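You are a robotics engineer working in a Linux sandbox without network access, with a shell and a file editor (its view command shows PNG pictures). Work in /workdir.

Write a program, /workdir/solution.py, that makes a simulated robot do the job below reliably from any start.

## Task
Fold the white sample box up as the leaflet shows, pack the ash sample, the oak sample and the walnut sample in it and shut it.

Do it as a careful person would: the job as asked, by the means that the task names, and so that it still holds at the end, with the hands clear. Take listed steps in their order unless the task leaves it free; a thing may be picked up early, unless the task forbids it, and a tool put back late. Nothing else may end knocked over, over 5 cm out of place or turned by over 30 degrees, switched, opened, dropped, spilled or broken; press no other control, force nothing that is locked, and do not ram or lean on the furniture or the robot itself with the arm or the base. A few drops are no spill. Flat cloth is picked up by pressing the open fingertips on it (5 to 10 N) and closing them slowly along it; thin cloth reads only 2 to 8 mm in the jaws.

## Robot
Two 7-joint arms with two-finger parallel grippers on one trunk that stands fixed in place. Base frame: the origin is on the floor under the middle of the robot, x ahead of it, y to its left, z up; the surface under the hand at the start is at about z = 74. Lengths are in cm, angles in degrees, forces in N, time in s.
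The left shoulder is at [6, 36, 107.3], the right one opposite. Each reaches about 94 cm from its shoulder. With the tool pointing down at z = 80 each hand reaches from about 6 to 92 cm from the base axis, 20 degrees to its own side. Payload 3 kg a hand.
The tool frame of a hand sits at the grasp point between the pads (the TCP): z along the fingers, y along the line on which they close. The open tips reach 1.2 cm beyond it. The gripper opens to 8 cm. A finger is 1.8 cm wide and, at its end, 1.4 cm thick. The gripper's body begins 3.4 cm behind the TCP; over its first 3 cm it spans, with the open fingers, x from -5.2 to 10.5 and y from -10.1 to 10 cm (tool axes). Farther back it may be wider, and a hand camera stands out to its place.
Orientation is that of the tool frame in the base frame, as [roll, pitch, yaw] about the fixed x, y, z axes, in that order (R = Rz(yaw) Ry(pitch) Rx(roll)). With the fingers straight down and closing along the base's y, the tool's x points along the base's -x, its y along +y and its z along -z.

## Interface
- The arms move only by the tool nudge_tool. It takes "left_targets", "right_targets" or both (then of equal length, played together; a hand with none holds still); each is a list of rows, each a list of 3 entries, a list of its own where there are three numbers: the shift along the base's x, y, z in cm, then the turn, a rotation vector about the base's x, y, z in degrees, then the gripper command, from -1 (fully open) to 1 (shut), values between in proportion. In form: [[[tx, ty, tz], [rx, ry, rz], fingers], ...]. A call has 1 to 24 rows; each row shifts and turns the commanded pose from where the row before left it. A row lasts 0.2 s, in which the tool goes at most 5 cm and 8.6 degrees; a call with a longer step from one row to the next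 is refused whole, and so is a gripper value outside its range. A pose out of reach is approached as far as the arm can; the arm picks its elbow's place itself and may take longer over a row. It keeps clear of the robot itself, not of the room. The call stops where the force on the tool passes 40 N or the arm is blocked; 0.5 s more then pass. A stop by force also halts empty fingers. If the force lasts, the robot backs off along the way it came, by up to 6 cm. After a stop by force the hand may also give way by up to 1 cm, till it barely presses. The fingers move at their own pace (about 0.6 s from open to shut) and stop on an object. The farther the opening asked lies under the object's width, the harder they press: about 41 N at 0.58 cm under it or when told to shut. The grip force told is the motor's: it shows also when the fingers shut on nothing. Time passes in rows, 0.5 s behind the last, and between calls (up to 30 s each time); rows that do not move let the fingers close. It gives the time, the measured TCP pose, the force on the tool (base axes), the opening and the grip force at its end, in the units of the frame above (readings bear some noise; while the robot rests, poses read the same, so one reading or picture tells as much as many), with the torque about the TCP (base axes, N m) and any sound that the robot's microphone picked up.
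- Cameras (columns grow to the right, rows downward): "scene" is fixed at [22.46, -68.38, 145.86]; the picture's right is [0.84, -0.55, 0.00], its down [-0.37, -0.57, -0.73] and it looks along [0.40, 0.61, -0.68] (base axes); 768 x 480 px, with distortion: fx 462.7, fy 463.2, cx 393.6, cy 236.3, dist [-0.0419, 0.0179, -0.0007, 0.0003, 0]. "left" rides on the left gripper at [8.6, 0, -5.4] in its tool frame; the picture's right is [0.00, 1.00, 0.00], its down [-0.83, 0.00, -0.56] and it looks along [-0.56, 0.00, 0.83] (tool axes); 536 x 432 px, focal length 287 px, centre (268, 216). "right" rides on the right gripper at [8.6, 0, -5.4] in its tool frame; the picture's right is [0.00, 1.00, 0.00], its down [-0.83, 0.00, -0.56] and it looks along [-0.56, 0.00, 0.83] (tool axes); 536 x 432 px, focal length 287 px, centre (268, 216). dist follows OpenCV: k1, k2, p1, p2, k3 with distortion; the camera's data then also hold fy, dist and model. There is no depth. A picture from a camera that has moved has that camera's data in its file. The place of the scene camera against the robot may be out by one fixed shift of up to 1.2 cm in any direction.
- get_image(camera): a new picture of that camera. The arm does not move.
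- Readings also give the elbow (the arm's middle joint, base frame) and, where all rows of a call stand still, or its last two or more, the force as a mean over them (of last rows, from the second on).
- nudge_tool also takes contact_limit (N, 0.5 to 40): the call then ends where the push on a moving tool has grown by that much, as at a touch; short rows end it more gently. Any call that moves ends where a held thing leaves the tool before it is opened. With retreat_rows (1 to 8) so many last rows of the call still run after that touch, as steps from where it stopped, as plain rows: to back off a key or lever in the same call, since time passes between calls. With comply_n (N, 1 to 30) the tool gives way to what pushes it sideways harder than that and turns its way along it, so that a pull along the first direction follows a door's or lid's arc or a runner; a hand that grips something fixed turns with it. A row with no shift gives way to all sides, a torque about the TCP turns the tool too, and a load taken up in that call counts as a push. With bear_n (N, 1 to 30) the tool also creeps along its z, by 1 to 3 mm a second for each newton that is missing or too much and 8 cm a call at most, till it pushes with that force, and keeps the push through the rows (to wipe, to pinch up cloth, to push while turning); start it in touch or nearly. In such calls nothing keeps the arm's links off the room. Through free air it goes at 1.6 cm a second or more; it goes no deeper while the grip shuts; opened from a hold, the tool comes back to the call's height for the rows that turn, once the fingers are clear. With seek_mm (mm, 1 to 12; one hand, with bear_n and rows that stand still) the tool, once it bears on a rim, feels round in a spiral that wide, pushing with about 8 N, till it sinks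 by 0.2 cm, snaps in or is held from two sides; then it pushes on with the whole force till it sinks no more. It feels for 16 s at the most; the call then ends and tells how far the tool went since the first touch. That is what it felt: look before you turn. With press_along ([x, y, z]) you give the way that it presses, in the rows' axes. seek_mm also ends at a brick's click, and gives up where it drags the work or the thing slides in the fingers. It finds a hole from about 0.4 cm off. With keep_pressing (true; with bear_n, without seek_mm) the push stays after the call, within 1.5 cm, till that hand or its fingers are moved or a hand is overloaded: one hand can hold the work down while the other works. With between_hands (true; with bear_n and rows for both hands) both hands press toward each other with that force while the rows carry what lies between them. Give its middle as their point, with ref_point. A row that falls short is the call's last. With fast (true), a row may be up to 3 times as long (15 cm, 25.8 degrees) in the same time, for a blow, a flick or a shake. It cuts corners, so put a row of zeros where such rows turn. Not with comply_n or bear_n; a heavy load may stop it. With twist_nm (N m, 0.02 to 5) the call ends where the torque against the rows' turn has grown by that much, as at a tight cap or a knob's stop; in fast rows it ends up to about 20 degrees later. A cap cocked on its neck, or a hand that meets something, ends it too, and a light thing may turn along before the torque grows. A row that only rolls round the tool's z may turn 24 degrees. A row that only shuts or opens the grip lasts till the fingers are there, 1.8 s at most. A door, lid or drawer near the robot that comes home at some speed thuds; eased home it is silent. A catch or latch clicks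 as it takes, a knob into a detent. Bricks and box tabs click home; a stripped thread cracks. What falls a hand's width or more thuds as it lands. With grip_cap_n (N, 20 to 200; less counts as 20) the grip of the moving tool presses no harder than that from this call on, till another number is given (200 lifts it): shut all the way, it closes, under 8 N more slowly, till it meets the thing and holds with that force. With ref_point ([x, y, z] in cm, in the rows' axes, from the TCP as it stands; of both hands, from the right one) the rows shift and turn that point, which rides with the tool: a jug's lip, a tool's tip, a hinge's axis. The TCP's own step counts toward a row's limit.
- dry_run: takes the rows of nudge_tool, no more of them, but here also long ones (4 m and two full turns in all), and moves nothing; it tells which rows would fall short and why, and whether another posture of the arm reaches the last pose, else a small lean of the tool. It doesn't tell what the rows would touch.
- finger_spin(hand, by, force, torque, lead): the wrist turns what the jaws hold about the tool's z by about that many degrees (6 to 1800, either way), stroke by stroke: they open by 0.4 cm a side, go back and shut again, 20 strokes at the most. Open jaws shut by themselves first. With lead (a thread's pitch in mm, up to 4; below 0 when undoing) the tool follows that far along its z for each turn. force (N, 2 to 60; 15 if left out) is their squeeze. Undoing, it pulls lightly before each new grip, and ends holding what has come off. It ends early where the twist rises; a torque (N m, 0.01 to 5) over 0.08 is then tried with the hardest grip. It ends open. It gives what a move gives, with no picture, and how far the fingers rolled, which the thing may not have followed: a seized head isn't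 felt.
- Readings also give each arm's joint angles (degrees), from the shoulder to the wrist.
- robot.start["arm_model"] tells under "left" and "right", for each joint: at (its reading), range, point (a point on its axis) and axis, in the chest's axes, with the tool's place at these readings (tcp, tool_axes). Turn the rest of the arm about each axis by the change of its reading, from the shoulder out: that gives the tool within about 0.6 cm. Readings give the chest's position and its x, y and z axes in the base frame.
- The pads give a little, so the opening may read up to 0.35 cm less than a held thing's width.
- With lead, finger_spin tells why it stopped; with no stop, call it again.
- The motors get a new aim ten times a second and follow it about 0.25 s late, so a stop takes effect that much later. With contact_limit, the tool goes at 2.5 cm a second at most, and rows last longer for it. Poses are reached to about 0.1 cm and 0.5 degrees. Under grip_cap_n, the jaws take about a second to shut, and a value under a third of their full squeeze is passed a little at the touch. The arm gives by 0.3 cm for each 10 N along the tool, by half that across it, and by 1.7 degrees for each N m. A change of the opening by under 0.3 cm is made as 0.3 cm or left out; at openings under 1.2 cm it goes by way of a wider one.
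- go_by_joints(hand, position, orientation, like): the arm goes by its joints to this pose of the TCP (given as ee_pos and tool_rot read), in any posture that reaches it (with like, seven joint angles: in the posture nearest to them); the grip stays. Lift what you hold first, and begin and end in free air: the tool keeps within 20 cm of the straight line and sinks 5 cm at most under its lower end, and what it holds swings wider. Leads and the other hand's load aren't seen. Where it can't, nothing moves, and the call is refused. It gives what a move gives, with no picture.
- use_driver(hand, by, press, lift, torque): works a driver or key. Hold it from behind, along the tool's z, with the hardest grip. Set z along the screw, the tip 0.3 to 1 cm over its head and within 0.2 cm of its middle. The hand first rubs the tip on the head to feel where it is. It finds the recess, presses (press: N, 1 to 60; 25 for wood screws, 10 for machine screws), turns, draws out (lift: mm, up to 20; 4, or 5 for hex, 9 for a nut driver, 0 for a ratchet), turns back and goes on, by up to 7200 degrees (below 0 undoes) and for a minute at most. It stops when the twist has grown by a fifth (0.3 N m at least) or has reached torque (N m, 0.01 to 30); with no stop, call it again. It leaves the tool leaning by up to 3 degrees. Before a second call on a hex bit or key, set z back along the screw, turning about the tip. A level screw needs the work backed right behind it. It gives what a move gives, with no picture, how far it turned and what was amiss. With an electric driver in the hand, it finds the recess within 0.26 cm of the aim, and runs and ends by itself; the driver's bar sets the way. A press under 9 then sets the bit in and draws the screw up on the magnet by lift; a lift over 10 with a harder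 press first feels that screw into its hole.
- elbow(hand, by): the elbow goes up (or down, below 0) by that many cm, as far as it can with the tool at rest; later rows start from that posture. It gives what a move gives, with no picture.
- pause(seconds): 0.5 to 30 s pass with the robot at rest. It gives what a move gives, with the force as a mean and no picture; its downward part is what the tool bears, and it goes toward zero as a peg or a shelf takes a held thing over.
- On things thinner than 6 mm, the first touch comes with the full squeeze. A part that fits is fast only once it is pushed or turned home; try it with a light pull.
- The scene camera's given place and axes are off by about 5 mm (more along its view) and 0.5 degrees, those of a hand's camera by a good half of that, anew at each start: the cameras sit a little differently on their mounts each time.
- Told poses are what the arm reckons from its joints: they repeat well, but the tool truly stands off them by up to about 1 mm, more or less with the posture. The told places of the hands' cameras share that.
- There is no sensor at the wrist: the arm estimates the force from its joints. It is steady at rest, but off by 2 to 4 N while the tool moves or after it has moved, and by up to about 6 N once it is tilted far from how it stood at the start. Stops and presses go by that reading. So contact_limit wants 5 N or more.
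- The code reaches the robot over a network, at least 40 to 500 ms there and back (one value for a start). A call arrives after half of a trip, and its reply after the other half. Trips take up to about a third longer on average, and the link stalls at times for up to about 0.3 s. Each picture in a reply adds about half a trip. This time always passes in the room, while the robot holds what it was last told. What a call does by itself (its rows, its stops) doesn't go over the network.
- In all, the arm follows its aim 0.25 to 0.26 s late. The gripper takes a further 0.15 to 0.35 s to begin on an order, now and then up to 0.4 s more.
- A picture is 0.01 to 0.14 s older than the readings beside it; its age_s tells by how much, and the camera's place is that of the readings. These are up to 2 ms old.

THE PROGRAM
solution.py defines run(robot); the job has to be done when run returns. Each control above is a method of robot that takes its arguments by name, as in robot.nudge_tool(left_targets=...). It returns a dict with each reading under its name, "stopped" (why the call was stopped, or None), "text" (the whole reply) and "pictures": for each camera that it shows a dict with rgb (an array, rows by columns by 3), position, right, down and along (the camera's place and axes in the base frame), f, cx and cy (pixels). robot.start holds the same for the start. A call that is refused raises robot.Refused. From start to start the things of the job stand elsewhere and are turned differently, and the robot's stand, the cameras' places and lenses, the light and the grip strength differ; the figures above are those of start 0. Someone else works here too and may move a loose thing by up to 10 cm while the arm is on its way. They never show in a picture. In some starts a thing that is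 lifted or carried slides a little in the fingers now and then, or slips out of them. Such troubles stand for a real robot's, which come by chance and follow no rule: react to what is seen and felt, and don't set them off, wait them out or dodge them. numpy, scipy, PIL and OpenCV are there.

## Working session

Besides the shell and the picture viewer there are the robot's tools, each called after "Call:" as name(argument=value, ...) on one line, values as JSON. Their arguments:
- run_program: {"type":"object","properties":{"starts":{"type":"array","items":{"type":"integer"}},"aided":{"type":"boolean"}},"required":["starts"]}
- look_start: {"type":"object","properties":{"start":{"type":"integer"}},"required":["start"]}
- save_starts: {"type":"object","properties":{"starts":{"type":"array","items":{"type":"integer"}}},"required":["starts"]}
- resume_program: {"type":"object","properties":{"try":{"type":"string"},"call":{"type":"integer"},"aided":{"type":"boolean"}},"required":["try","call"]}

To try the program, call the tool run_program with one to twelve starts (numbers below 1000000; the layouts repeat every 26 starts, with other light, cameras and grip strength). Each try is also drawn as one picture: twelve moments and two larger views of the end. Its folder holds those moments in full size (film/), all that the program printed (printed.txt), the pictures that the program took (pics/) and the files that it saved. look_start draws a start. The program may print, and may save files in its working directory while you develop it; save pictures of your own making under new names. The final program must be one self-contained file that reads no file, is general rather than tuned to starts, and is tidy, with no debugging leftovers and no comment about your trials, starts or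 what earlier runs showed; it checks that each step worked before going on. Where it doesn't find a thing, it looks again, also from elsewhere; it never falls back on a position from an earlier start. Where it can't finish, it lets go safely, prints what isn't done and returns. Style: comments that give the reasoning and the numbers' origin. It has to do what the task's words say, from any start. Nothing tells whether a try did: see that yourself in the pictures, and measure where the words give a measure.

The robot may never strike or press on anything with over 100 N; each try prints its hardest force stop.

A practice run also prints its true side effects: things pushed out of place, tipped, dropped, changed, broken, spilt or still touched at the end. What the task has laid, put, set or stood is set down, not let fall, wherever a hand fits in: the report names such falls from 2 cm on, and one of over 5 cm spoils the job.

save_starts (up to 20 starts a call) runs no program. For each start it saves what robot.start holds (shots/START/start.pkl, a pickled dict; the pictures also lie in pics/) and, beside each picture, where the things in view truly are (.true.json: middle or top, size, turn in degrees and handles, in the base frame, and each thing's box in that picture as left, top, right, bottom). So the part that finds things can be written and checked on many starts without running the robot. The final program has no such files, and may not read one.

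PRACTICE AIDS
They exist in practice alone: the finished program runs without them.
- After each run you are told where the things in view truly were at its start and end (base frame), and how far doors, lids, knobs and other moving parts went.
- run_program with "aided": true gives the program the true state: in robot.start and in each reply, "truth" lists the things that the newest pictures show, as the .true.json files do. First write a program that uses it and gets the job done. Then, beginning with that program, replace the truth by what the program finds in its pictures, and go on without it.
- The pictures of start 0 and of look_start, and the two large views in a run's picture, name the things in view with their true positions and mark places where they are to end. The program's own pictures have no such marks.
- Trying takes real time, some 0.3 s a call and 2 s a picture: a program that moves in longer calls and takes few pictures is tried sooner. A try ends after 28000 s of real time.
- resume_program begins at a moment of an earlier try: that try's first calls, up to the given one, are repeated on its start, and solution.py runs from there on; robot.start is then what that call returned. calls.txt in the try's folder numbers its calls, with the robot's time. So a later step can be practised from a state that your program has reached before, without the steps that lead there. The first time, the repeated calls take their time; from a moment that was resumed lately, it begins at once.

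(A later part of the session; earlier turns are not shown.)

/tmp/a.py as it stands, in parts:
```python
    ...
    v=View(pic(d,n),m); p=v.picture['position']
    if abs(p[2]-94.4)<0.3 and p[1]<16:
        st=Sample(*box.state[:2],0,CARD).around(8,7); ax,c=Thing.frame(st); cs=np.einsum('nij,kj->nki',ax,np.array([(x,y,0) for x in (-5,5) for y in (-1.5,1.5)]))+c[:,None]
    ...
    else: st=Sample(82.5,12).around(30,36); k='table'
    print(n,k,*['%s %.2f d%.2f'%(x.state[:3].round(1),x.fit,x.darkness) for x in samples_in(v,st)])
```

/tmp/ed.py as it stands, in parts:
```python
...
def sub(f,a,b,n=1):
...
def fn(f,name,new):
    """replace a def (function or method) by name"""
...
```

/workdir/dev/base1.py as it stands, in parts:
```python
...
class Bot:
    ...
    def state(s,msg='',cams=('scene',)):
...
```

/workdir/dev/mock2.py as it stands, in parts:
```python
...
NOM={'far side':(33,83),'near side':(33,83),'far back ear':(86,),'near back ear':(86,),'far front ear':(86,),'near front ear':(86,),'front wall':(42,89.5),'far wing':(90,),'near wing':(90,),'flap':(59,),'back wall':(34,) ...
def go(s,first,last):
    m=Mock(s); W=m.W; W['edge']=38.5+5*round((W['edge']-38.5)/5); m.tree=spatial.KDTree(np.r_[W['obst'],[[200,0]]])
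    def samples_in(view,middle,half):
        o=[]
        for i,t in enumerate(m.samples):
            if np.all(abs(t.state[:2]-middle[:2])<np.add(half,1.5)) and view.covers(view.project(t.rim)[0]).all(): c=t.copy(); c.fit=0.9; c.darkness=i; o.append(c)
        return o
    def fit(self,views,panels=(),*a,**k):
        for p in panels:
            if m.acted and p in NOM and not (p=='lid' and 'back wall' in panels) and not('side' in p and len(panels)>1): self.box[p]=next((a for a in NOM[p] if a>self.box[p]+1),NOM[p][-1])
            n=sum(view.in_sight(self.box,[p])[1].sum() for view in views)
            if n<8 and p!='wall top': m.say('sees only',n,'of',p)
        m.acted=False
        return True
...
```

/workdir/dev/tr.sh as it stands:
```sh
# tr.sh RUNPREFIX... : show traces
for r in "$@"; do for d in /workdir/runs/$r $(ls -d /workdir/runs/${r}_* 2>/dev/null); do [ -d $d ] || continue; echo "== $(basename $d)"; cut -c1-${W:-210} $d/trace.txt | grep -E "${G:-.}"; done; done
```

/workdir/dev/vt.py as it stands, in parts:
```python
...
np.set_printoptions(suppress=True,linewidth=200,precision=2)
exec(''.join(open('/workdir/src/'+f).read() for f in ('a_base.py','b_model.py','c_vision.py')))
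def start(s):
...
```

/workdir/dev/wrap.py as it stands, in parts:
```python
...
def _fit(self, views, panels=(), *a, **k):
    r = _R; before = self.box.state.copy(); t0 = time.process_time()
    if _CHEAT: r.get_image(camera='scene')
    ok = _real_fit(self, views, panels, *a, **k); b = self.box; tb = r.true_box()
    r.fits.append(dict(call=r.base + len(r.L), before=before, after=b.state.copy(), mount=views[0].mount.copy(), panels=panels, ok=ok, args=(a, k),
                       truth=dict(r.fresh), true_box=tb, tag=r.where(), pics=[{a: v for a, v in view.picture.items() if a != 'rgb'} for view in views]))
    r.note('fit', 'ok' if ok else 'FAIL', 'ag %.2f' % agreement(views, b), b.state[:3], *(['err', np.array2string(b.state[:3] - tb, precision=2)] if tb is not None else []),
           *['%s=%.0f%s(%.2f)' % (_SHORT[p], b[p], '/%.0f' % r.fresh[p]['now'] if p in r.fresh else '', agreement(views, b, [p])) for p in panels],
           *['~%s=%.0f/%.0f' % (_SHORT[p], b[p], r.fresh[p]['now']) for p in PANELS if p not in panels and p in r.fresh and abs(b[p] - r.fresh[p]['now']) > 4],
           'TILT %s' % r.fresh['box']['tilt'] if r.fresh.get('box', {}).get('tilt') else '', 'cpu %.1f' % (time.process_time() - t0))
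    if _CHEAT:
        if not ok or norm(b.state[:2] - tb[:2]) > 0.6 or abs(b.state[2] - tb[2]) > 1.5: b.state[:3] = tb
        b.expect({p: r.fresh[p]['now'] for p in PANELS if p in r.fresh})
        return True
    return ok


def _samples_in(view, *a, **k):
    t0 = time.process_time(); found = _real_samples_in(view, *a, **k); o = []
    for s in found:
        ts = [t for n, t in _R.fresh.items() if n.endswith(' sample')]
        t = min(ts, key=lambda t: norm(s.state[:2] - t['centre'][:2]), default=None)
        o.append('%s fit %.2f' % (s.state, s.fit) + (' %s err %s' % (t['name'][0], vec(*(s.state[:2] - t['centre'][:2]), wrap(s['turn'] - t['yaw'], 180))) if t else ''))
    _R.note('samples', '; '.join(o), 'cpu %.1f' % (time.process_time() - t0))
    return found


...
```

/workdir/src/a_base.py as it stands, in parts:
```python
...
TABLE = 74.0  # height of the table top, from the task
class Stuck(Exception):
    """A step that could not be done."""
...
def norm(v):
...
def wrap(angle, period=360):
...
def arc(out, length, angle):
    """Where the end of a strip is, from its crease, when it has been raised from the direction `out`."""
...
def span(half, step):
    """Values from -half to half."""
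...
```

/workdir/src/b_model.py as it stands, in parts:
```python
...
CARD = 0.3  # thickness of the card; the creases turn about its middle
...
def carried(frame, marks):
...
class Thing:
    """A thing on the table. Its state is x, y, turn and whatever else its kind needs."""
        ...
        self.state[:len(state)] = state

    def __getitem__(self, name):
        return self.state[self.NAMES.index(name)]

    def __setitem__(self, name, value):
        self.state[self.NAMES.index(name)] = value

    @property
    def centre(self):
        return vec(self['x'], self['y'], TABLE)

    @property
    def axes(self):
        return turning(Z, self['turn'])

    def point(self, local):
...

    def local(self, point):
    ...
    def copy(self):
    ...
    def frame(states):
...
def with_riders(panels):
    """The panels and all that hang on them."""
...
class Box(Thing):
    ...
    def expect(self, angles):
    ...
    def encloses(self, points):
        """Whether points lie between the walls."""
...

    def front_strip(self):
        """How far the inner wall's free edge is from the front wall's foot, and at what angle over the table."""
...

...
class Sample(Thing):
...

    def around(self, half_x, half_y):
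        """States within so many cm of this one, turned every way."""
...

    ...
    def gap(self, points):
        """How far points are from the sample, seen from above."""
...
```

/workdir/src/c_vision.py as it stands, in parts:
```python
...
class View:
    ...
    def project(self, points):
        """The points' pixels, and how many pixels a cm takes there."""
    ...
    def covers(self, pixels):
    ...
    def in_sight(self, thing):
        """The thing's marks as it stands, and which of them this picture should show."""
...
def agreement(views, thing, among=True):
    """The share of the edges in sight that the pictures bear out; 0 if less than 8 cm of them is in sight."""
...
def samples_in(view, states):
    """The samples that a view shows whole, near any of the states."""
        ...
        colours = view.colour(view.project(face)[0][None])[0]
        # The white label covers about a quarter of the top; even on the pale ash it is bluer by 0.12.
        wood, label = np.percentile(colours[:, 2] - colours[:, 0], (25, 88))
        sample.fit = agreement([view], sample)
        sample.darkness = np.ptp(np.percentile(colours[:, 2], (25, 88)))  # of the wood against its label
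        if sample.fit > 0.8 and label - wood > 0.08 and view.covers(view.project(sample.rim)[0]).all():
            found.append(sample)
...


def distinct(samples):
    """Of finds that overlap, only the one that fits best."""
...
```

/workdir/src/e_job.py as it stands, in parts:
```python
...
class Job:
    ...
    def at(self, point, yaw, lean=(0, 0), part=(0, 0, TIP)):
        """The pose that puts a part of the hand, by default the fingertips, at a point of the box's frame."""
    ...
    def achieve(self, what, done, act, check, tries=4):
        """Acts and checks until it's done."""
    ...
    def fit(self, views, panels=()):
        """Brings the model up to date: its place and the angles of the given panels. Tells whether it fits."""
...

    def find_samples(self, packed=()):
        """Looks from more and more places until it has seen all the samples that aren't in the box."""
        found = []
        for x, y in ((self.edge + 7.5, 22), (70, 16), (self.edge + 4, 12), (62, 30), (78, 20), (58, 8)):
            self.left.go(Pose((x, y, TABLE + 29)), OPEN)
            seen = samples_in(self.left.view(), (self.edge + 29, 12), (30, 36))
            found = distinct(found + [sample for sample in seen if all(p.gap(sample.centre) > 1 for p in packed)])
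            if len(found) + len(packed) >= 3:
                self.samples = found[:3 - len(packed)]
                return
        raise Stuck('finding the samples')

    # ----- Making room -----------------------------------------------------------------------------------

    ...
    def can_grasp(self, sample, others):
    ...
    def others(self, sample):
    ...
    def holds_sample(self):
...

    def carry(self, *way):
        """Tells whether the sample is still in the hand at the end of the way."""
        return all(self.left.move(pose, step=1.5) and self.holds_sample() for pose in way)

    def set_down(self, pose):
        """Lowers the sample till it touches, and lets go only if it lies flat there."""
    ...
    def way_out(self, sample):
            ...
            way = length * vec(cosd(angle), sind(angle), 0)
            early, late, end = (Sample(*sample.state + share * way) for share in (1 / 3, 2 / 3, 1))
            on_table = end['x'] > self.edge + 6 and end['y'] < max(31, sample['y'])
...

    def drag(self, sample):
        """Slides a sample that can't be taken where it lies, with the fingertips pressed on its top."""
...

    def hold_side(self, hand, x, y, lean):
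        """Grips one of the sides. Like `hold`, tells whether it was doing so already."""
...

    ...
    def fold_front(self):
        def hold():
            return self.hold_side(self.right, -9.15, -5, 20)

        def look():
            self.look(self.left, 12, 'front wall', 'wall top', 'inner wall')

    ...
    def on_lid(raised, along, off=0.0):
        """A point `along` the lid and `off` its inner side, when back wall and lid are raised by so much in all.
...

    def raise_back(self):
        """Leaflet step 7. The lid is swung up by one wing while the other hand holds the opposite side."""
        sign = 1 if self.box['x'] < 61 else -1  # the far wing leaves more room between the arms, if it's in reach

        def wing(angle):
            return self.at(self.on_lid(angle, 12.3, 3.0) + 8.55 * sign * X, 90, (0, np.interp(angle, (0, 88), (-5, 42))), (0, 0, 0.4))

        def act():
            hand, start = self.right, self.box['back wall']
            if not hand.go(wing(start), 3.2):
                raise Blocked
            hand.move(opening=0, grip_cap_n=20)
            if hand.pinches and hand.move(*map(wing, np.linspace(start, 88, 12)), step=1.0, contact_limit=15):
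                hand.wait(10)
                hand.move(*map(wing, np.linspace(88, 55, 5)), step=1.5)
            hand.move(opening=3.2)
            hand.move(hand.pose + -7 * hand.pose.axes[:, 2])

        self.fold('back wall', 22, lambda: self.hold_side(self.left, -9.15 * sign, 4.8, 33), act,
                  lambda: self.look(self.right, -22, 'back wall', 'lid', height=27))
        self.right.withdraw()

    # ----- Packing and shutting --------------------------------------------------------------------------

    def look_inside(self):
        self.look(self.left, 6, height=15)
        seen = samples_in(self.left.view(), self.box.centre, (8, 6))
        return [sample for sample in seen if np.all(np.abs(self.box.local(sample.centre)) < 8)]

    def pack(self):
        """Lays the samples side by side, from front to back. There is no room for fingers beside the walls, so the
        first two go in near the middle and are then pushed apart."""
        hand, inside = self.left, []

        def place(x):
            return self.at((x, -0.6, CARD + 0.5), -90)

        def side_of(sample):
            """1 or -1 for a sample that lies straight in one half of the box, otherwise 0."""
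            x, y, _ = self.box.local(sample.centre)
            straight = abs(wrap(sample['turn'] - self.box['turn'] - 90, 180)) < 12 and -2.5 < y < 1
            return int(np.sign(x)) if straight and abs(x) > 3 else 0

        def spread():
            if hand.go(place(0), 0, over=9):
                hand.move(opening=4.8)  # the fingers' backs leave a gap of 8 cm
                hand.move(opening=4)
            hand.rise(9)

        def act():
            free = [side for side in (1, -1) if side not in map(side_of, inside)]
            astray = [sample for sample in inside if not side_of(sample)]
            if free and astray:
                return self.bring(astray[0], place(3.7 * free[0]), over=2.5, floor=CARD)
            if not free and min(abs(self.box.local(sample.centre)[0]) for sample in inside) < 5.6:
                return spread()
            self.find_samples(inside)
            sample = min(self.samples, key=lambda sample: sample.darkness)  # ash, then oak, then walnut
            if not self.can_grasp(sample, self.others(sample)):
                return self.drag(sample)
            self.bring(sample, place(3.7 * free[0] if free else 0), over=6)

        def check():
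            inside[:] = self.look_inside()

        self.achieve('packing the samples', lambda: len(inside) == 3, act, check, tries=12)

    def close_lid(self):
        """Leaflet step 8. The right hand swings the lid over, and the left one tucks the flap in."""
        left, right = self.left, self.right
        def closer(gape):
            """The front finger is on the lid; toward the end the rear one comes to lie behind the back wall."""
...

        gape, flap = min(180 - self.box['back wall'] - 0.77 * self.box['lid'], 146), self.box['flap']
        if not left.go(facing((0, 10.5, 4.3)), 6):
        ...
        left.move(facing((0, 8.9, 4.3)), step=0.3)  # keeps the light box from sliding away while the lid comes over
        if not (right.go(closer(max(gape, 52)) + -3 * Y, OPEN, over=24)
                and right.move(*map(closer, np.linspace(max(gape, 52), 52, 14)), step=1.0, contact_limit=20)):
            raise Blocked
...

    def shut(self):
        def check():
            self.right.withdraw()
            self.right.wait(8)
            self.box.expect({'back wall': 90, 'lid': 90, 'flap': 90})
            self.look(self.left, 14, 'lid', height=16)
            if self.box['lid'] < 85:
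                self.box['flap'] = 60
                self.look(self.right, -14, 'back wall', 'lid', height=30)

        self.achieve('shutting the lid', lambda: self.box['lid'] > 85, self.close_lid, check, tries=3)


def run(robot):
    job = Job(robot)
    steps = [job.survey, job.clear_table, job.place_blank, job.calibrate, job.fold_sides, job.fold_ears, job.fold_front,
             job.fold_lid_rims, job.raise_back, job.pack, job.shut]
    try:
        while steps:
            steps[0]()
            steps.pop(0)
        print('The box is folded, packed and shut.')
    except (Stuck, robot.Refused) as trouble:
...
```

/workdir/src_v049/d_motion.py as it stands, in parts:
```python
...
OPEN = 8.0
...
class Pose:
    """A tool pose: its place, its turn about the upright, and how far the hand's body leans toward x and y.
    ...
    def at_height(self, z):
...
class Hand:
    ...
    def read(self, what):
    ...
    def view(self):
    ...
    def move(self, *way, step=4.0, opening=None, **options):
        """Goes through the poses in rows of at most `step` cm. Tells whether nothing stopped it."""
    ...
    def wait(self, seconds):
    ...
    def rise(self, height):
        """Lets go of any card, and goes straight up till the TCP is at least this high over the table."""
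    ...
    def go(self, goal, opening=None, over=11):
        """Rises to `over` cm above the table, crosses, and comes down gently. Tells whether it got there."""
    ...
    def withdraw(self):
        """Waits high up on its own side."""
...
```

```bash
cd /workdir; python3 - <<'E'
exec(open('/workdir/dev/ed.py').read())
f='c_vision.py'
sub(f,"wood, label = np.percentile(colours[:, 2] - colours[:, 0], (25, 88))","wood, label = np.percentile(colours[:, 2] - colours[:, 0], (60, 88))")
sub(f,"        sample.fit = agreement([view], sample)\n","        sample.fit = agreement([view], sample); sample.lw = label - wood\n")
E
sed -i 's/abs(p\[2\]-94.4)<0.3 and p\[1\]<16/p[2]<96 and p[1]<16/; s/%.2f d%.2f/%.2f lw%.2f/; s/x.darkness/x.lw/' /tmp/a.py; python3 /tmp/a.py | grep -v 'pick$'
cat > /tmp/b.py <<'E'
exec(open('/workdir/dev/vt.py').read())
miss=0;lw=[];fit=[]
for s in sorted(int(x.split('/')[-2]) for x in glob.glob('/workdir/shots/*/start.pkl')):
    V,T=start(s); v=V['left']; found=samples_in(v,Sample(70,12).around(30,36))
    tr=[(k,Sample(*t['centre'][:2],t['yaw'])) for k,t in T.items() if k.endswith(' sample')]
    for k,t in tr:
        if v.covers(v.project(t.rim)[0]).all() and v.covers(v.project(t.rim-1.7*Z)[0]).all():
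            m=[x for x in found if norm(x.centre-t.centre)<1.5]
            if not m: print('miss',s,k)
            else: lw.append(m[0].lw); fit.append(m[0].fit)
    for x in found:
        if all(norm(x.centre-t.centre)>1.5 for k,t in tr): print('false',s,x.state,x.fit,x.lw)
print(len(lw),np.sort(lw)[:8],np.sort(fit)[:8])
E
python3 /tmp/b.py
```

```text
584 table [59.7 29.3 90.2] 1.00 lw0.09 [67.8 29.2 90.5] 0.95 lw0.37
587 table [67.8 29.2 90.3] 1.00 lw0.36 [92.  29.4 60.5] 1.00 lw0.22
603 in [70.2 -2.  88.2] 0.93 lw0.11
605 in [70.2 -2.  88.4] 1.00 lw0.10
607 in [70.1 -2.  88.5] 1.00 lw0.11
611 table [70.2 -2.1 88.6] 1.00 lw0.10 [67.8 29.2 90.5] 0.88 lw0.36
614 table [67.8 29.1 90.3] 1.00 lw0.36 [91.9 29.3 60.2] 1.00 lw0.23 [70.1 -1.9 88.6] 0.97 lw0.11
630 in [62.7 -1.6 88.8] 1.00 lw0.38 [70.2 -2.  88.6] 1.00 lw0.11
632 in [62.6 -1.6 88.6] 1.00 lw0.38 [70.1 -2.  88. ] 0.97 lw0.11
634 in [62.6 -1.6 88.6] 1.00 lw0.38 [70.1 -2.  87.9] 0.97 lw0.11
638 table [62.7 -1.6 88.9] 1.00 lw0.43 [70.2 -2.1 88.6] 1.00 lw0.10
641 table [92.  29.4 60.6] 1.00 lw0.22 [70.2 -1.9 88.5] 0.97 lw0.11
644 in [62.7 -1.5 88.7] 1.00 lw0.42
648 in [62.6 -1.6 88.7] 1.00 lw0.39 [70.2 -2.  88.3] 0.97 lw0.11
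650 in [62.6 -1.6 88.6] 1.00 lw0.38 [70.1 -2.  88.4] 1.00 lw0.11
652 in [62.6 -1.6 88.6] 1.00 lw0.39 [70.1 -2.  88.5] 1.00 lw0.11
662 in [60.3 -1.6 89. ] 1.00 lw0.39 [72.2 -2.1 89.7] 1.00 lw0.11
664 in [60.3 -1.6 88.9] 1.00 lw0.38 [72.1 -2.1 89.5] 1.00 lw0.12
666 in [60.3 -1.6 88.8] 1.00 lw0.38 [72.1 -2.1 89.4] 1.00 lw0.12
670 table [72.4 -2.2 89.5] 1.00 lw0.11 [60.4  0.  89.3] 0.93 lw0.41
673 table [91.9 29.4 60.3] 1.00 lw0.23 [72.1 -2.  90. ] 1.00 lw0.12
676 in [60.4 -1.5 88.9] 1.00 lw0.44 [72.1 -2.  89.2] 1.00 lw0.08
680 in [60.3 -1.6 88.9] 1.00 lw0.39 [72.1 -2.  89.5] 1.00 lw0.12
682 in [60.4 -1.6 89.2] 1.00 lw0.40 [72.2 -2.  89.7] 1.00 lw0.12
684 in [60.4 -1.6 89.2] 1.00 lw0.39 [72.2 -2.  89.7] 1.00 lw0.12
688 table [72.3 -2.1 89.7] 1.00 lw0.11 [60.4 -0.8 89.4] 0.93 lw0.44
691 table [92.  29.4 60.3] 1.00 lw0.22 [72.2 -2.  90. ] 1.00 lw0.12
701 in [60.3 -1.6 88.9] 1.00 lw0.39 [72.1 -2.1 89.7] 1.00 lw0.12
703 in [60.3 -1.6 88.9] 1.00 lw0.40 [72.1 -2.  89.6] 1.00 lw0.12
705 in [60.3 -1.6 88.9] 1.00 lw0.40 [72.2 -2.  89.7] 1.00 lw0.12
709 table [72.4 -2.2 89.5] 1.00 lw0.11 [80.2 29.4 60.6] 1.00 lw0.27 [60.4 -0.9 89.1] 0.93 lw0.44
712 pick [80.1 29.2 61. ] 0.90 lw0.35
716 in [60.3 -1.6 88.9] 1.00 lw0.39 [72.1 -2.  89.5] 1.00 lw0.12
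718 in [60.3 -1.6 89. ] 1.00 lw0.40 [72.2 -2.  89.7] 1.00 lw0.12
720 in [60.3 -1.6 89. ] 1.00 lw0.40 [72.2 -2.  89.7] 1.00 lw0.12
724 table [72.4 -2.2 89.8] 1.00 lw0.11 [80.2 29.3 60.8] 1.00 lw0.26 [60.4 -0.8 89.1] 0.93 lw0.43
727 pick [80.1 29.1 61.1] 0.87 lw0.35
731 in [60.3 -1.6 88.8] 1.00 lw0.38 [72.1 -2.1 89.3] 1.00 lw0.12
733 in [60.3 -1.5 89.1] 1.00 lw0.40 [72.1 -2.  89.7] 1.00 lw0.12
735 in [60.3 -1.5 89.1] 1.00 lw0.40 [72.1 -2.  89.7] 1.00 lw0.12
739 table [72.4 -2.1 89.6] 1.00 lw0.11 [80.2 29.4 60.3] 1.00 lw0.27 [60.4 -0.8 89. ] 0.93 lw0.44
742 pick [80.1 29.1 61.8] 0.97 lw0.35
746 in [60.3 -1.6 88.9] 1.00 lw0.39 [72.2 -2.1 89.6] 1.00 lw0.12
748 in [60.3 -1.5 89. ] 1.00 lw0.40 [72.1 -2.  89.6] 1.00 lw0.11
750 in [60.3 -1.6 89. ] 1.00 lw0.39 [72.1 -2.  89.7] 1.00 lw0.12
754 table [72.3 -2.2 89.7] 1.00 lw0.11 [80.1 29.3 60.6] 1.00 lw0.26 [60.4 -0.8 89.4] 0.93 lw0.44
757 pick [80.1 29.1 61.2] 1.00 lw0.35
770 in [60.3 -1.6 88.7] 1.00 lw0.40 [66.2 -1.6 88.3] 1.00 lw0.37 [72.2 -2.1 89.7] 1.00 lw0.12
772 in [60.3 -1.6 88.7] 1.00 lw0.38 [66.2 -1.1 88.3] 1.00 lw0.34 [72.1 -2.1 89.6] 1.00 lw0.12
774 in [60.3 -1.6 88.7] 1.00 lw0.39 [72.1 -2.1 89.5] 1.00 lw0.12 [66.2 -1.7 88.5] 1.00 lw0.34
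791 table
793 table
818 table
820 table
50 [0.09 0.1  0.1  0.11 0.11 0.11 0.11 0.11] [0.87 0.9  0.92 0.93 0.95 0.97 0.97 0.97]
```

```bash
cd /workdir; python3 - <<'E'
exec(open('/workdir/dev/ed.py').read())
sub('c_vision.py',"label - wood > 0.08","label - wood > 0.06")
sub('c_vision.py',"even on the pale ash it is bluer by 0.12.","even on the pale ash it is bluer by 0.1.")
E
python3 /tmp/a.py | awk '{n=gsub(/lw/,"lw"); if ($2=="table" && n>3 || $0 ~ /lw0.0[67]/) print}'; python3 /tmp/b.py
python3 - <<'E'
exec(open('/workdir/dev/ed.py').read())
sub('c_vision.py',"; sample.lw = label - wood","")
sub('b_model.py','''    def front_strip(self):''','''    def lid_slope(self):
        """The angle over the table at which the lid's end stands from the back wall's foot."""
        _, back, up = arc(Y, 4.9, self['back wall']) + arc(Y, 16.3, self['back wall'] + self['lid'])
        return math.degrees(math.atan2(up, back))

    def front_strip(self):''')
sub('b_model.py','''    def around(self, half_x, half_y):''','''    @property
    def rim(self):
        return self.point([edge.middle + edge.along * edge.length * k for edge in self.EDGES for k in span(0.5, 0.1)])

    def around(self, half_x, half_y):''')
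s=open('/workdir/src/b_model.py').read(); t='''    @property
    def rim(self):
        return self.point([edge.middle + edge.along * edge.length * k for edge in self.EDGES for k in span(0.5, 0.1)])

'''
i=s.rindex(t); s=s[:i]+s[i+len(t):]; open('/workdir/src/b_model.py','w').write(s)
f='e_job.py'
fn(f,'look','''
    def look(self, hand, y, *panels, height=19, lean=0):
        """Looks at the box from two places 14 cm apart, with the camera 8.6 cm farther out than `y`.

        A hand that leans outward sees farther along the box.
        """
        for back, up in ((0, 0), (5, 6), (10, 12)):
            poses = [self.at((x, y + back * hand.side, height + up), hand.outward, (0, lean * hand.side)) for x in (7, -7)]
            first, second = sorted(poses, key=lambda pose: norm(pose.p - hand.pose.p))
            hand.go(first, OPEN)
            views = [hand.view()]
            hand.move(second)
            if self.fit(views + [hand.view()], panels):
                return
        raise Stuck('finding the box again')
''')
fn(f,'find_samples','''
    def find_samples(self, packed=()):
        """Looks from more and more places until it has seen all the samples but those known to be in the box."""
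        found = []
        for x, y in ((self.edge + 7.5, 22), (70, 16), (self.edge + 4, 12), (62, 30), (78, 20), (58, 8)):
            if len(packed) + len(found) < 3:
                self.left.go(Pose((x, y, TABLE + 29)), OPEN)
                seen = samples_in(self.left.view(), Sample(self.edge + 29, 12).around(30, 36))
                found = distinct(found + [sample for sample in seen if all(p.gap(sample.centre) > 1 for p in packed)])
        self.samples = [*packed, *found][:3]
        if len(self.samples) < 3:
            raise Stuck('finding the samples')
''')
fn(f,'pick','''
    def pick(self, sample):
        """Takes a sample, after a last look from just above it. Tells whether it's in the hand."""
        hand = self.left
        hand.go(self.grasp(sample) + 12 * Z, 5.6)
        seen = [new for new in samples_in(hand.view(), sample.around(1.6, 1.6))
                if abs(wrap(new['turn'] - sample['turn'], 180)) < 10 and norm(new.centre - sample.centre) < 2.5]
        if not seen:
            return False
        grasp = self.grasp(seen[0])
        grasp.yaw = hand.pose.yaw + wrap(grasp.yaw - hand.pose.yaw, 180)
        hand.move(grasp + 6 * Z)
        if hand.move(grasp, step=0.8, contact_limit=10):
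            hand.move(opening=0, grip_cap_n=200)
            if self.holds_sample():
                return True
            hand.move(opening=5.6)
        hand.rise(11)
        return False
''')
fn(f,'carry','''
    def carry(self, *way):
        """Tells whether the sample is still in the hand at the end of the way."""
        return all(self.left.move(pose, step=2.5) and self.holds_sample() for pose in way)
''')
fn(f,'bring','''
    def bring(self, sample, goal, over, via=()):
        """Brings a sample to the goal, no higher than it must. If that is in the way, it goes back where it was."""
        hand = self.left
        if self.pick(sample):
            start = hand.pose
            way = [pose.at_height(goal.p[2] + over) for pose in (start, *via, goal)]
            if not (self.carry(*way) and self.set_down(goal)) and self.holds_sample():
                self.carry(hand.pose.at_height(goal.p[2] + over), way[0])
                self.set_down(start)
                hand.move(opening=4.5)
            hand.rise(11)
''')
sub(f,"early, late, end = (Sample(*sample.state + share * way) for share in (1 / 3, 2 / 3, 1))","early, late, end = (Sample(*sample.state[:3] + share * way) for share in (1 / 3, 2 / 3, 1))")
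fn(f,'hold_side','''
    def hold_side(self, hand, sign, y, z, lean):
        """Grips the far or the near side, which that sets upright. Like `hold`, tells whether it was doing so already."""
        pose = self.at((9.15 * sign, y, z), hand.outward, (0, lean * hand.side))
        if hand.pinches and norm(hand.pose.p - pose.p) < 1.2:
            return True
        if hand.go(pose, 4):
            hand.move(opening=0, grip_cap_n=200)
            self.box['far side' if sign > 0 else 'near side'] = 90
        return False
''')
sub(f,"self.hold_side(self.right, -9.15, -5, 20)","self.hold_side(self.right, -1, -5, 2.6, 20)")
sub(f,"self.look(self.left, 12, 'front wall', 'wall top', 'inner wall')","self.look(self.left, 13, 'front wall', 'inner wall', height=18, lean=15)")
fn(f,'raise_back','''
    def raise_back(self):
        """Leaflet step 7. The lid is swung up by one wing while the other hand holds the opposite side.

        Under the lid's weight the back wall sinks to about 30 degrees, which leaves room for a finger under its end.
        """
        sign = 1 if self.box['x'] < 61 else -1  # the far wing leaves more room between the arms, if it's in reach

        def wing(angle):
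            """The hand leans over as the lid comes up, to stay clear of the flap."""
            lean = np.interp(angle, (0, 88), (-5, 42))
            return self.at(self.on_lid(angle, 12.3, 3.0) + 8.55 * sign * X, 90, (0, lean), (0, 0, 0.4))

        def act():
            hand, start = self.right, self.box.lid_slope()
            if not self.hold_side(self.left, -sign, 4.8, 3.3, 33):
                return
            if not hand.go(wing(start), 3.2):
                raise Blocked
            hand.move(opening=0, grip_cap_n=20)
            if hand.pinches:
                hand.move(*map(wing, np.linspace(start, 88, 12)), step=1.0, contact_limit=15)
                hand.wait(12)
                reached = min(range(90), key=lambda angle: norm(wing(angle).p - hand.pose.p))
                hand.move(*map(wing, np.linspace(reached, 0.55 * reached, 5)), step=1.5)
            hand.move(opening=3.2)
            hand.move(hand.pose + -7 * hand.pose.axes[:, 2])

        self.achieve('folding the back wall', lambda: self.box.lid_slope() > 25, act, self.look_at_lid, tries=6)
        self.right.withdraw()

    def look_at_lid(self):
        self.look(self.right, -20, 'back wall', 'lid', height=27)
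''')
fn(f,'look_inside','''
    def look_inside(self):
        """The samples that lie on the box's floor."""
        self.look(self.left, 6, height=15)
        states = Sample(*self.box.state[:2], 0, CARD).around(8, 7)
        corners = carried(Thing.frame(states), np.array([[(x, y, 0) for x in (-5, 5) for y in (-1.5, 1.5)]]))
        return samples_in(self.left.view(), states[self.box.encloses(corners[:, 0]).all(1)])
''')
fn(f,'pack','''
    def pack(self):
        """Lays the samples side by side, from front to back. There is no room for fingers beside the walls, so the
        first two go in near the middle and are then pushed apart."""
        hand = self.left

        def place(x):
            return self.at((x, -0.6, CARD + 0.5), -90)

        def inside():
            return [sample for sample in self.samples if self.box.encloses(sample.centre)]

        def side_of(sample):
            """1 or -1 for a sample that lies straight in one half of the box, otherwise 0."""
            x, y, _ = self.box.local(sample.centre)
            straight = abs(wrap(sample['turn'] - self.box['turn'] - 90, 180)) < 12 and -2.5 < y < 1
            return int(np.sign(x)) if straight and abs(x) > 3 else 0

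        def spread():
            if hand.go(place(0), 0, over=9):
                hand.move(opening=4.8)  # the fingers' backs leave a gap of 8 cm
                hand.move(opening=4)
            hand.rise(9)

        def act():
            free = [side for side in (1, -1) if side not in map(side_of, inside())]
            astray = [sample for sample in inside() if not side_of(sample)]
            goal = place(3.7 * free[0] if free else 0)
            if free and astray:
                return self.bring(astray[0], goal, over=2.5)
            if not free and min(abs(self.box.local(sample.centre)[0]) for sample in inside()) < 5.6:
                return spread()
            outside = [sample for sample in self.samples if sample not in inside()]
            sample = min(outside, key=lambda sample: sample.darkness)  # ash, then oak, then walnut
            if not self.can_grasp(sample, self.others(sample)):
                return self.drag(sample)
            self.bring(sample, goal, over=5.7, via=[goal + self.box.axes @ Y * 17])  # not over the other samples

        self.find_samples()
        self.achieve('packing the samples', lambda: len(inside()) == 3, act,
                     lambda: self.find_samples(self.look_inside()), tries=14)
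''')
sub(f,"gape, flap = min(180 - self.box['back wall'] - 0.77 * self.box['lid'], 146), self.box['flap']","""# The finger comes down behind and below the lid's end.
        slope, flap = self.box.lid_slope() - 6, self.box['flap']
        gape = 180 - min(range(19, 129), key=lambda raised: abs(Box.slope_of(raised) - slope))""")
E
grep -n "slope_of" src/*.py
```

```text
50 [0.09 0.1  0.1  0.11 0.11 0.11 0.11 0.11] [0.87 0.9  0.92 0.93 0.95 0.97 0.97 0.97]
src/e_job.py:685:        gape = 180 - min(range(19, 129), key=lambda raised: abs(Box.slope_of(raised) - slope))
```

```bash
cd /workdir; python3 - <<'E'
exec(open('/workdir/dev/ed.py').read())
f='e_job.py'
sub(f,"""# The finger comes down behind and below the lid's end.
        slope, flap = self.box.lid_slope() - 6, self.box['flap']
        gape = 180 - min(range(19, 129), key=lambda raised: abs(Box.slope_of(raised) - slope))""","""# The finger comes down behind the lid's end and 6 degrees below it. Beyond the upright, the lid turns alone.
        slope, flap = self.box.lid_slope() - 6, self.box['flap']
        gape = max(180 - slope - 0.3 * max(slope - 90, 0), 52)""")
sub(f,"""        if not (right.go(closer(max(gape, 52)) + -3 * Y, OPEN, over=24)
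                and right.move(*map(closer, np.linspace(max(gape, 52), 52, 14)), step=1.0, contact_limit=20)):""","""        if not (right.go(closer(gape) + -4.5 * Y, OPEN, over=26)
                and right.move(*map(closer, np.linspace(gape, 52, 14)), step=1.0, contact_limit=20)):""")
sub(f,"self.look(self.right, -20, 'back wall', 'lid', height=27)","self.look(self.right, -17, 'back wall', 'lid', height=31)")
fn(f,'shut','''
    def shut(self):
        def is_shut():
            return self.box['back wall'] > 84 and self.box['lid'] > 85 and self.box['flap'] > 78

        def act():
            self.raise_back()  # only if the lid has sunk too low
            self.close_lid()
            self.right.wait(8)  # a lid that doesn't hold has time to spring back
            self.box.expect({'back wall': 90, 'lid': 91})

        def check():
            self.left.withdraw()
            self.look_at_lid()
            if self.box['back wall'] + self.box['lid'] > 165:
                self.right.withdraw()
                self.box['flap'] = 90
                self.look(self.left, 14, 'lid', 'flap', height=16)  # a flap that is outside shows from the front

        check()
        self.achieve('shutting the lid', is_shut, act, check, tries=4)
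''')
sub(f,"""self.look_at_lid, tries=6)
        self.right.withdraw()
""","""self.look_at_lid, tries=6)
""")
sub(f,"""        self.find_samples()
        self.achieve('packing the samples'""","""        self.right.withdraw()
        self.find_samples()
        self.achieve('packing the samples'""")
m='../dev/mock2.py'
sub(m,"""    def samples_in(view,middle,half):
        o=[]
        for i,t in enumerate(m.samples):
            if np.all(abs(t.state[:2]-middle[:2])<np.add(half,1.5)) and""","""    def samples_in(view,states):
        o=[]
        for i,t in enumerate(m.samples):
            if norm(states[:,:2]-t.state[:2]).min()<1.5 and""")
sub(m,"c=t.copy(); c.fit","c=t.copy(); c['ground']=states[0,3]; c.fit")
sub(m,"n=sum(view.in_sight(self.box,[p])[1].sum() for view in views)","n=sum((view.in_sight(self.box)[1]&np.isin(Box.OWNER,with_riders([p]))).sum() for view in views)")
sub(m,"if m.acted and p in NOM and not (p=='lid' and 'back wall' in panels) and","if m.acted and p in NOM and not (p=='lid' and 'back wall' in panels) and not (p in('flap','back wall') and self.box[p]>89) and")
w='../dev/wrap.py'
sub(w,"agreement(views, b, [p])","agreement(views, b, b.OWNER == p)")
sub(w,"(s.state, s.fit)","(s.state[:3], s.fit)")
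E
python3 dev/mock2.py '[18,1,0,2]'
```

```text
layout 18 edge 53.5 [70.2 -5.5 17. ]
    329 fold_front:1310>look:1307>look:940 sees only 0 of inner wall
    610 shut:1485>check:1478>look_at_lid:1373>look:940 sees only 2 of lid
    617 shut:1485>check:1482>look:940 sees only 0 of lid
    done bbppppppprbbdbc 621 calls 1023 s [64.4  0.2 -0. ] 
layout 1 edge 38.5 [ 66.2  -1.2 -47. ]
    358 fold_front:1310>look:1307>look:940 sees only 0 of inner wall
    619 shut:1485>check:1478>look_at_lid:1373>look:940 sees only 2 of lid
    626 shut:1485>check:1482>look:940 sees only 0 of lid
    done bbpppppppprbbbc 630 calls 1051 s [55.9 -3.3 -1.3] 
layout 0 edge 48.5 [ 65.9 -13.1 -14. ]
    359 fold_front:1310>look:1307>look:940 sees only 0 of inner wall
    611 shut:1485>check:1478>look_at_lid:1373>look:940 sees only 2 of lid
    618 shut:1485>check:1482>look:940 sees only 0 of lid
    done bbdbppppppprbbbc 622 calls 1032 s [59.2 -3.8 -0.4] 
layout 2 edge 43.5 [ 61.4 -13.2 -18. ]
    333 fold_front:1310>look:1307>look:940 sees only 0 of inner wall
    585 shut:1485>check:1478>look_at_lid:1373>look:940 sees only 2 of lid
    592 shut:1485>check:1482>look:940 sees only 0 of lid
    done bbbpppppprbbbc 596 calls 989 s [54.4 -4.  -0.3] 
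```

```bash
cd /workdir; python3 src/mk.py dev from=049_start18:raise_back
```

```text
resume 049_start18 call 441
```

Call:
resume_program(try="049_start18", call=441, aided=true)

```text
start 18: the program ran to its end; ended at 1472 s after 245 calls; force stops 0; side effects: none; picture: runs/050_start18/film.png
truly, at the start (base frame, cm): white sample box middle [70.2, -5.5, 74.1], turned -163.0 degrees; ash sample middle [62.6, 22.2, 74.8], turned 89.0 degrees; white sample box inside top [70.3, -5.6, 74.3], turned -163.0 degrees; oak sample middle [70.3, 26.2, 74.8], turned -90.0 degrees; walnut sample middle [92.1, 29.4, 74.8], turned -119.0 degrees; white sample box right side middle [59.1, -8.9, 74.1], turned to 0.0 degrees (shut 90.0, open 0.0); white sample box inner wall middle [65.3, 10.5, 74.1], turned to -0.0 degrees (shut 90.0, open 0.0); white sample box right front ear middle [55.8, 1.8, 74.1], turned to -0.0 degrees (shut 90.0, open 0.0); white sample box wall top middle [66.1, 7.8, 74.1], turned to -0.0 degrees (shut 90.0, open 0.0); white sample box right back ear middle [62.4, -19.5, 74.1], turned to 0.0 degrees (shut 90.0, open 0.0); white sample box front wall middle [66.9, 5.2, 74.1], turned to -0.0 degrees (shut 90.0, open 0.0); white sample box back wall middle [73.5, -16.1, 74.1], turned to -0.0 degrees (shut 90.0, open 0.0); white sample box right lid wing middle [66.6, -29.7, 74.1], turned to 0.0 degrees (shut 90.0, open 0.0); white sample box left front ear middle [77.9, 8.7, 74.1], turned to -0.0 degrees (shut 90.0, open 0.0)
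truly, at the end (base frame, cm): white sample box middle [66.6, -2.0, 74.1], turned -179.0 degrees; ash sample middle [72.7, -2.4, 75.1], turned 91.0 degrees; white sample box inside top [66.6, -2.1, 74.3], turned -179.0 degrees; oak sample middle [60.6, -2.6, 75.1], turned -90.0 degrees; walnut sample middle [66.6, -2.4, 75.1], turned -90.0 degrees; white sample box right lid wing middle [58.0, -9.4, 85.6], turned to 89.5 degrees (shut 90.0, open 0.0); white sample box lid flap middle [66.7, -7.8, 95.3], turned to 14.1 degrees (shut 90.0, open 0.0); white sample box lid middle [66.7, -11.2, 85.8], turned to 54.6 degrees (shut 90.0, open 0.0); white sample box right back ear middle [60.3, -10.5, 76.6], turned to 86.9 degrees (shut 90.0, open 0.0); white sample box back wall middle [66.8, -12.1, 76.1], turned to 52.5 degrees (shut 90.0, open 0.0); white sample box wall top middle [66.5, 6.4, 79.1], turned to 85.2 degrees (shut 90.0, open 0.0); white sample box left lid wing middle [75.4, -9.2, 85.6], turned to 89.4 degrees (shut 90.0, open 0.0); white sample box front wall middle [66.5, 6.7, 76.6], turned to 89.4 degrees (shut 90.0, open 0.0); white sample box right side middle [57.5, -2.1, 76.6], turned to 89.5 degrees (shut 90.0, open 0.0); white sample box inner wall middle [66.6, 6.0, 76.7], turned to 93.9 degrees (shut 90.0, open 0.0); white sample box left back ear middle [73.2, -10.3, 76.6], turned to 87.0 degrees (shut 90.0, open 0.0)
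truly, parts that move: white sample box right side turns from 90 (shut) to 0 (open) degrees: 0 at the start, 0 to 89.8 on the way, 89.5 at the end; white sample box inner wall turns from 90 (shut) to 0 (open) degrees: -0 at the start, -0 to 109.8 on the way, 93.9 at the end; white sample box right front ear turns from 90 (shut) to 0 (open) degrees: -0 at the start, -0 to 90 on the way, 89.6 at the end; white sample box wall top turns from 90 (shut) to 0 (open) degrees: -0 at the start, -0 to 93.5 on the way, 85.2 at the end; white sample box right back ear turns from 90 (shut) to 0 (open) degrees: 0 at the start, 0 to 93.6 on the way, 86.9 at the end; white sample box front wall turns from 90 (shut) to 0 (open) degrees: -0 at the start, -0 to 90.5 on the way, 89.4 at the end; white sample box back wall turns from 90 (shut) to 0 (open) degrees: -0 at the start, -2.5 to 90.5 on the way, 52.5 at the end; white sample box right lid wing turns from 90 (shut) to 0 (open) degrees: 0 at the start, 0 to 90.2 on the way, 89.5 at the end
Gave up at: shutting the lid. Not done: shut
```

```bash
cd /workdir; W=200 sh dev/tr.sh 050; python3 dev/calls.py 050 560 640 'close_lid|go|act'
```

```text
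== 050_start18
[441 916s] ## raise_back
[452 933s] fit ok ag 0.86 [66.4 -1.2 -1.5] err [ 0.1  -0.37 -0.18] BW=4/-0(1.00) LID=-5(1.00)  cpu 2.1
[467 984s] fit ok ag 0.73 [66.4 -1.1 -1.4] err [-0.02 -0.3  -0.12] BW=36/34(1.00) LID=-2(0.37)  cpu 10.3
[467 984s] ## pack
[474 1008s] samples [59.7 29.3 90.1] fit 1.00 a err [-0.2 -0.   0.1]; [67.8 29.2 90.5] fit 0.97 o err [-0.2 -0.   0.5] cpu 1.2
[477 1012s] samples [67.8 29.2 90.3] fit 1.00 o err [-0.2 -0.   0.3]; [91.9 29.3 60.4] fit 1.00 w err [-0.2 -0.1 -0.6] cpu 1.3
[480 1018s] samples [59.8 29.1 90.1] fit 1.00 a err [-0.1 -0.2  0.1] cpu 0.1
[496 1046s] fit ok ag 0.98 [66.3 -1.  -1.2] err [-0.13 -0.2   0.09]  cpu 0.7
[497 1046s] samples [70.  -1.7 88.4] fit 1.00 a err [-0.1 -0.2  0.4] cpu 0.5
[501 1054s] samples [70.1 -1.8 88.5] fit 1.00 a err [ 0.  -0.3  0.5]; [67.8 29.2 90.5] fit 0.83 o err [-0.2  0.   0.5] cpu 1.2
[504 1060s] samples [67.8 29.2 90.3] fit 1.00 o err [-0.2 -0.   0.3]; [91.9 29.4 60.5] fit 1.00 w err [-0.2 -0.  -0.5]; [70.  -1.7 88.5] fit 1.00 a err [-0.1 -0.2  0.5] cpu 1.2
[507 1067s] samples [67.9 29.  90.2] fit 1.00 o err [-0.1 -0.2  0.2] cpu 0.2
[523 1094s] fit ok ag 0.98 [66.3 -1.  -1.2] err [-0.09 -0.2   0.07]  cpu 0.6
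[524 1094s] samples [62.4 -1.7 88.8] fit 1.00 o err [-0.1 -0.3 -0.2]; [70.1 -0.6 88. ] fit 0.85 a err [-0.   0.9  0. ] cpu 0.5
[528 1102s] samples [62.4 -1.7 89. ] fit 1.00 o err [-0.1 -0.3 -0. ]; [70.1 -1.8 88.5] fit 1.00 a err [ 0.  -0.3  0.5] cpu 1.2
[531 1106s] samples [70.  -1.7 88.6] fit 1.00 a err [-0.1 -0.2  0.6]; [91.9 29.4 60.1] fit 1.00 w err [-0.2 -0.  -0.9]; [62.3 -1.6 88.7] fit 0.97 o err [-0.2 -0.2 -0.3] cpu 1.2
[543 1127s] fit ok ag 0.98 [66.3 -1.  -1.1] err [-0.11 -0.21  0.14]  cpu 0.6
[544 1127s] samples [60.4 -1.6 88.6] fit 1.00 o err [-0.  -0.2 -0.4]; [72.3 -1.7 89.1] fit 1.00 a err [-0.1 -0.2  0.1] cpu 0.5
[548 1135s] samples [72.4 -1.9 89. ] fit 1.00 a err [ 0.  -0.4 -0. ]; [60.4 -0.8 88.5] fit 0.93 o err [-0.   0.6 -0.5] cpu 1.2
[551 1139s] samples [72.4 -1.7 89.4] fit 1.00 a err [-0.  -0.2  0.4]; [92.  29.4 60.6] fit 1.00 w err [-0.1 -0.  -0.4] cpu 1.2
[563 1165s] fit ok ag 0.99 [66.3 -1.  -1.2] err [-0.14 -0.2   0.11]  cpu 0.6
[564 1165s] samples [60.3 -1.6 88.7] fit 1.00 o err [-0.1 -0.2 -0.3]; [72.3 -1.7 89. ] fit 1.00 a err [-0.1 -0.2 -0. ] cpu 0.5
[568 1173s] samples [72.4 -1.8 89.2] fit 1.00 a err [ 0.  -0.3  0.2]; [80.1 29.4 60.6] fit 1.00 w err [-0.2  0.  -0.4]; [60.3 -0.8 88.7] fit 0.93 o err [-0.1  0.6 -0.3] cpu 1.2
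[571 1181s] samples [ 80.1  29.2 241.3] fit 1.00 w err [-0.2 -0.2  0.3] cpu 0.2
[587 1207s] fit ok ag 0.97 [66.2 -1.  -1.2] err [-0.15 -0.21  0.08]  cpu 0.5
[588 1207s] samples [60.3 -1.6 88.5] fit 1.00 o err [-0.1 -0.2 -0.5]; [66.2 -1.5 88.1] fit 1.00 w err [-0.1 -0.2  0.1]; [72.3 -1.8 89. ] fit 1.00 a err [-0.1 -0.3  0. ] cpu 0.5
[588 1207s] ## shut
[597 1222s] fit ok ag 0.78 [66.4 -0.9 -1.5] err [ 0.02 -0.13 -0.28] BW=34/34(1.00) LID=1/-0(0.95)  cpu 8.6
[597 1222s] ## raise_back
[632 1335s] fit ok ag 0.86 [66.2 -1.2 -0.2] err [-0.38 -0.5   0.73] BW=55/52(1.00) LID=50/54(0.78) ~FWG=83/90 ~FL=58/14  cpu 4.5
[632 1335s] ## raise_back
[649 1379s] fit ok ag 0.85 [66.4 -1.6 -0.1] err [-0.18 -0.64  0.09] BW=57/52(1.00) LID=51/55(0.76) ~FWG=83/89 ~FL=58/14  cpu 2.2
[649 1379s] ## raise_back
[666 1421s] fit ok ag 0.84 [66.4 -2.3  0.4] err [-0.2  -0.88  0.2 ] BW=59/52(0.70) LID=49/55(0.78) ~FWG=83/89 ~FL=58/14  cpu 2.1
[666 1421s] ## raise_back
[683 1464s] fit ok ag 0.85 [66.4 -2.9  0.9] err [-0.2  -0.91  0.36] BW=60/52(0.70) LID=48/55(0.79) ~FWG=83/89 ~FL=58/14  cpu 2.0
[686 1472s] ## end
560 1163 go:755  l [73.42  4.86 90.24] [ 1.  1. -1.] w8.00 r [-0.  0.  0.] 0.0 
567 1173 go:755  l [ 61.48  22.08 103.02] [ 0.  1. -0.] w8.00 r [-1.  1.  0.] 0.08 
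570 1181 go:755  l [80.1  29.43 87.76] [1. 1. 0.] w5.60 r [-0.  0.  0.] 0.09 
584 1205 go:755  l [73.42  4.96 90.19] [ 1.  1. -1.] w8.00 r [ 0.  1. -0.] 0.16 
591 1215 go:755  l [ 47.96  34.02 102.  ] [0. 1. 0.] w8.00 r [1. 1. 0.] 0.19 
594 1220 go:755  r [ 58.84 -17.81 106.15] [ 1. -1.  1.] w7.94 l [-0. -0. -1.] -0.05 
599 1235 go:755  l [66.73 10.92 84.9 ] [1. 2. 1.] w6.02 r [ 1.  1. -1.] 0.17 
600 1238 go:757  l [66.72 10.87 78.95] [1. 1. 1.] w6.02 r [ 1.  1. -1.] 0.17 
601 1240 close_lid:1449  l [66.69  9.27 78.94] [1. 4. 0.] w6.02 r [ 1.  1. -1.] 0.17 
603 1245 go:755  r [ 65.6  -36.92  99.99] [ 1. -0.  1.] w7.94 l [1. 1. 0.] 0.01 
604 1253 go:757  r [ 65.69 -36.87  81.7 ] [1. 0. 1.] w7.94 l [ 2.  1. -0.] -0.06 
605 1262 close_lid:1451  r [ 66.03 -19.35  91.37] [ 1. -1.  1.] w7.94 l [ 2.  1. -0.] -0.1 
606 1269 close_lid:1451  r [66.23 -7.62 86.67] [0. 0. 4.] w7.97 l [ 2.  1. -0.] -0.06 
607 1270 close_lid:1453  l [66.81 14.81 78.96] [ 1.  0. -1.] w6.02 r [ 0. -0.  3.] 0.3 
608 1274 close_lid:1454  r [66.32 -7.01 82.06] [0. 1. 3.] w7.94 l [ 1.  0. -0.] -0.05 STOP
609 1275 close_lid:1455  l [66.72 10.59 85.4 ] [1. 2. 1.] w6.02 r [1. 2. 3.] 0.27 
610 1278 close_lid:1457  l [66.71  7.78 82.97] [1. 2. 1.] w6.02 r [0. 1. 3.] 0.23 
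611 1280 close_lid:1459  r [66.36 -7.09 81.54] [ -7. -12.  23.] w7.94 l [ 1. 14. -4.] -0.09 
612 1281 close_lid:1460  l [66.8   8.39 81.72] [ 2. 10. -3.] w6.02 r [-4. -8. 20.] 0.33 
613 1282 close_lid:1459  r [66.4  -6.98 81.46] [ -6. -12.  23.] w7.94 l [ 1. 14. -4.] 0.06 
614 1283 close_lid:1460  l [66.81  8.57 81.04] [ 1. 12. -4.] w6.02 r [ -3. -10.  21.] 0.45 
615 1284 close_lid:1459  r [66.42 -6.94 81.4 ] [ -4. -13.  25.] w7.94 l [ 2. 14. -6.] -0.1 
616 1285 close_lid:1460  l [66.83  8.8  80.77] [ 1. 14. -6.] w5.98 r [ -4. -13.  24.] 0.39 
617 1286 close_lid:1459  r [66.45 -6.96 81.31] [ -6. -14.  25.] w7.90 l [ 3. 16. -6.] 0.09 
618 1287 close_lid:1460  l [66.87  9.02 80.67] [ 3. 16. -6.] w5.98 r [ -6. -14.  25.] 0.41 
619 1289 close_lid:1461  l [66.63 12.1  81.96] [ 1. -1. -0.] w6.02 r [1. 0. 4.] 0.29 
620 1291 close_lid:1462  r [66.23 -6.11 79.69] [-2. -2. 10.] w7.94 l [ 2. -1. -0.] -0.09 
622 1309 close_lid:1464  r [66.22 -7.12 81.3 ] [1. 1. 1.] w7.97 l [ 2. -1.  0.] -0.19 
626 1324 go:755  l [ 48.03  34.04 102.  ] [1. 0. 0.] w6.02 r [0. 0. 3.] 0.18 
629 1332 go:755  r [ 73.04 -18.19 106.23] [-0.  1.  1.] w7.94 l [ 2. -0. -0.] -0.09 
634 1344 go:755  l [66.29 10.72 84.98] [ 2.  1. -1.] w6.02 r [0. 2. 2.] 0.13 
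635 1347 go:757  l [66.25 10.68 78.95] [2. 1. 0.] w6.02 r [0. 2. 2.] 0.15 
636 1349 close_lid:1449  l [66.28  9.1  78.97] [ 1.  2. -1.] w6.02 r [0. 2. 2.] 0.1 
638 1353 go:755  r [ 66.17 -20.51  99.98] [0. 0. 1.] w7.94 l [ 1.  1. -1.] 0.0 
639 1358 go:757  r [ 66.18 -20.49  91.67] [1. 0. 3.] w7.94 l [ 1.  1. -1.] 0.09 
640 1364 close_lid:1451  r [66.24 -9.39 89.5 ] [ 1. -1.  4.] w7.97 l [2. 2. 0.] -0.06 STOP
```

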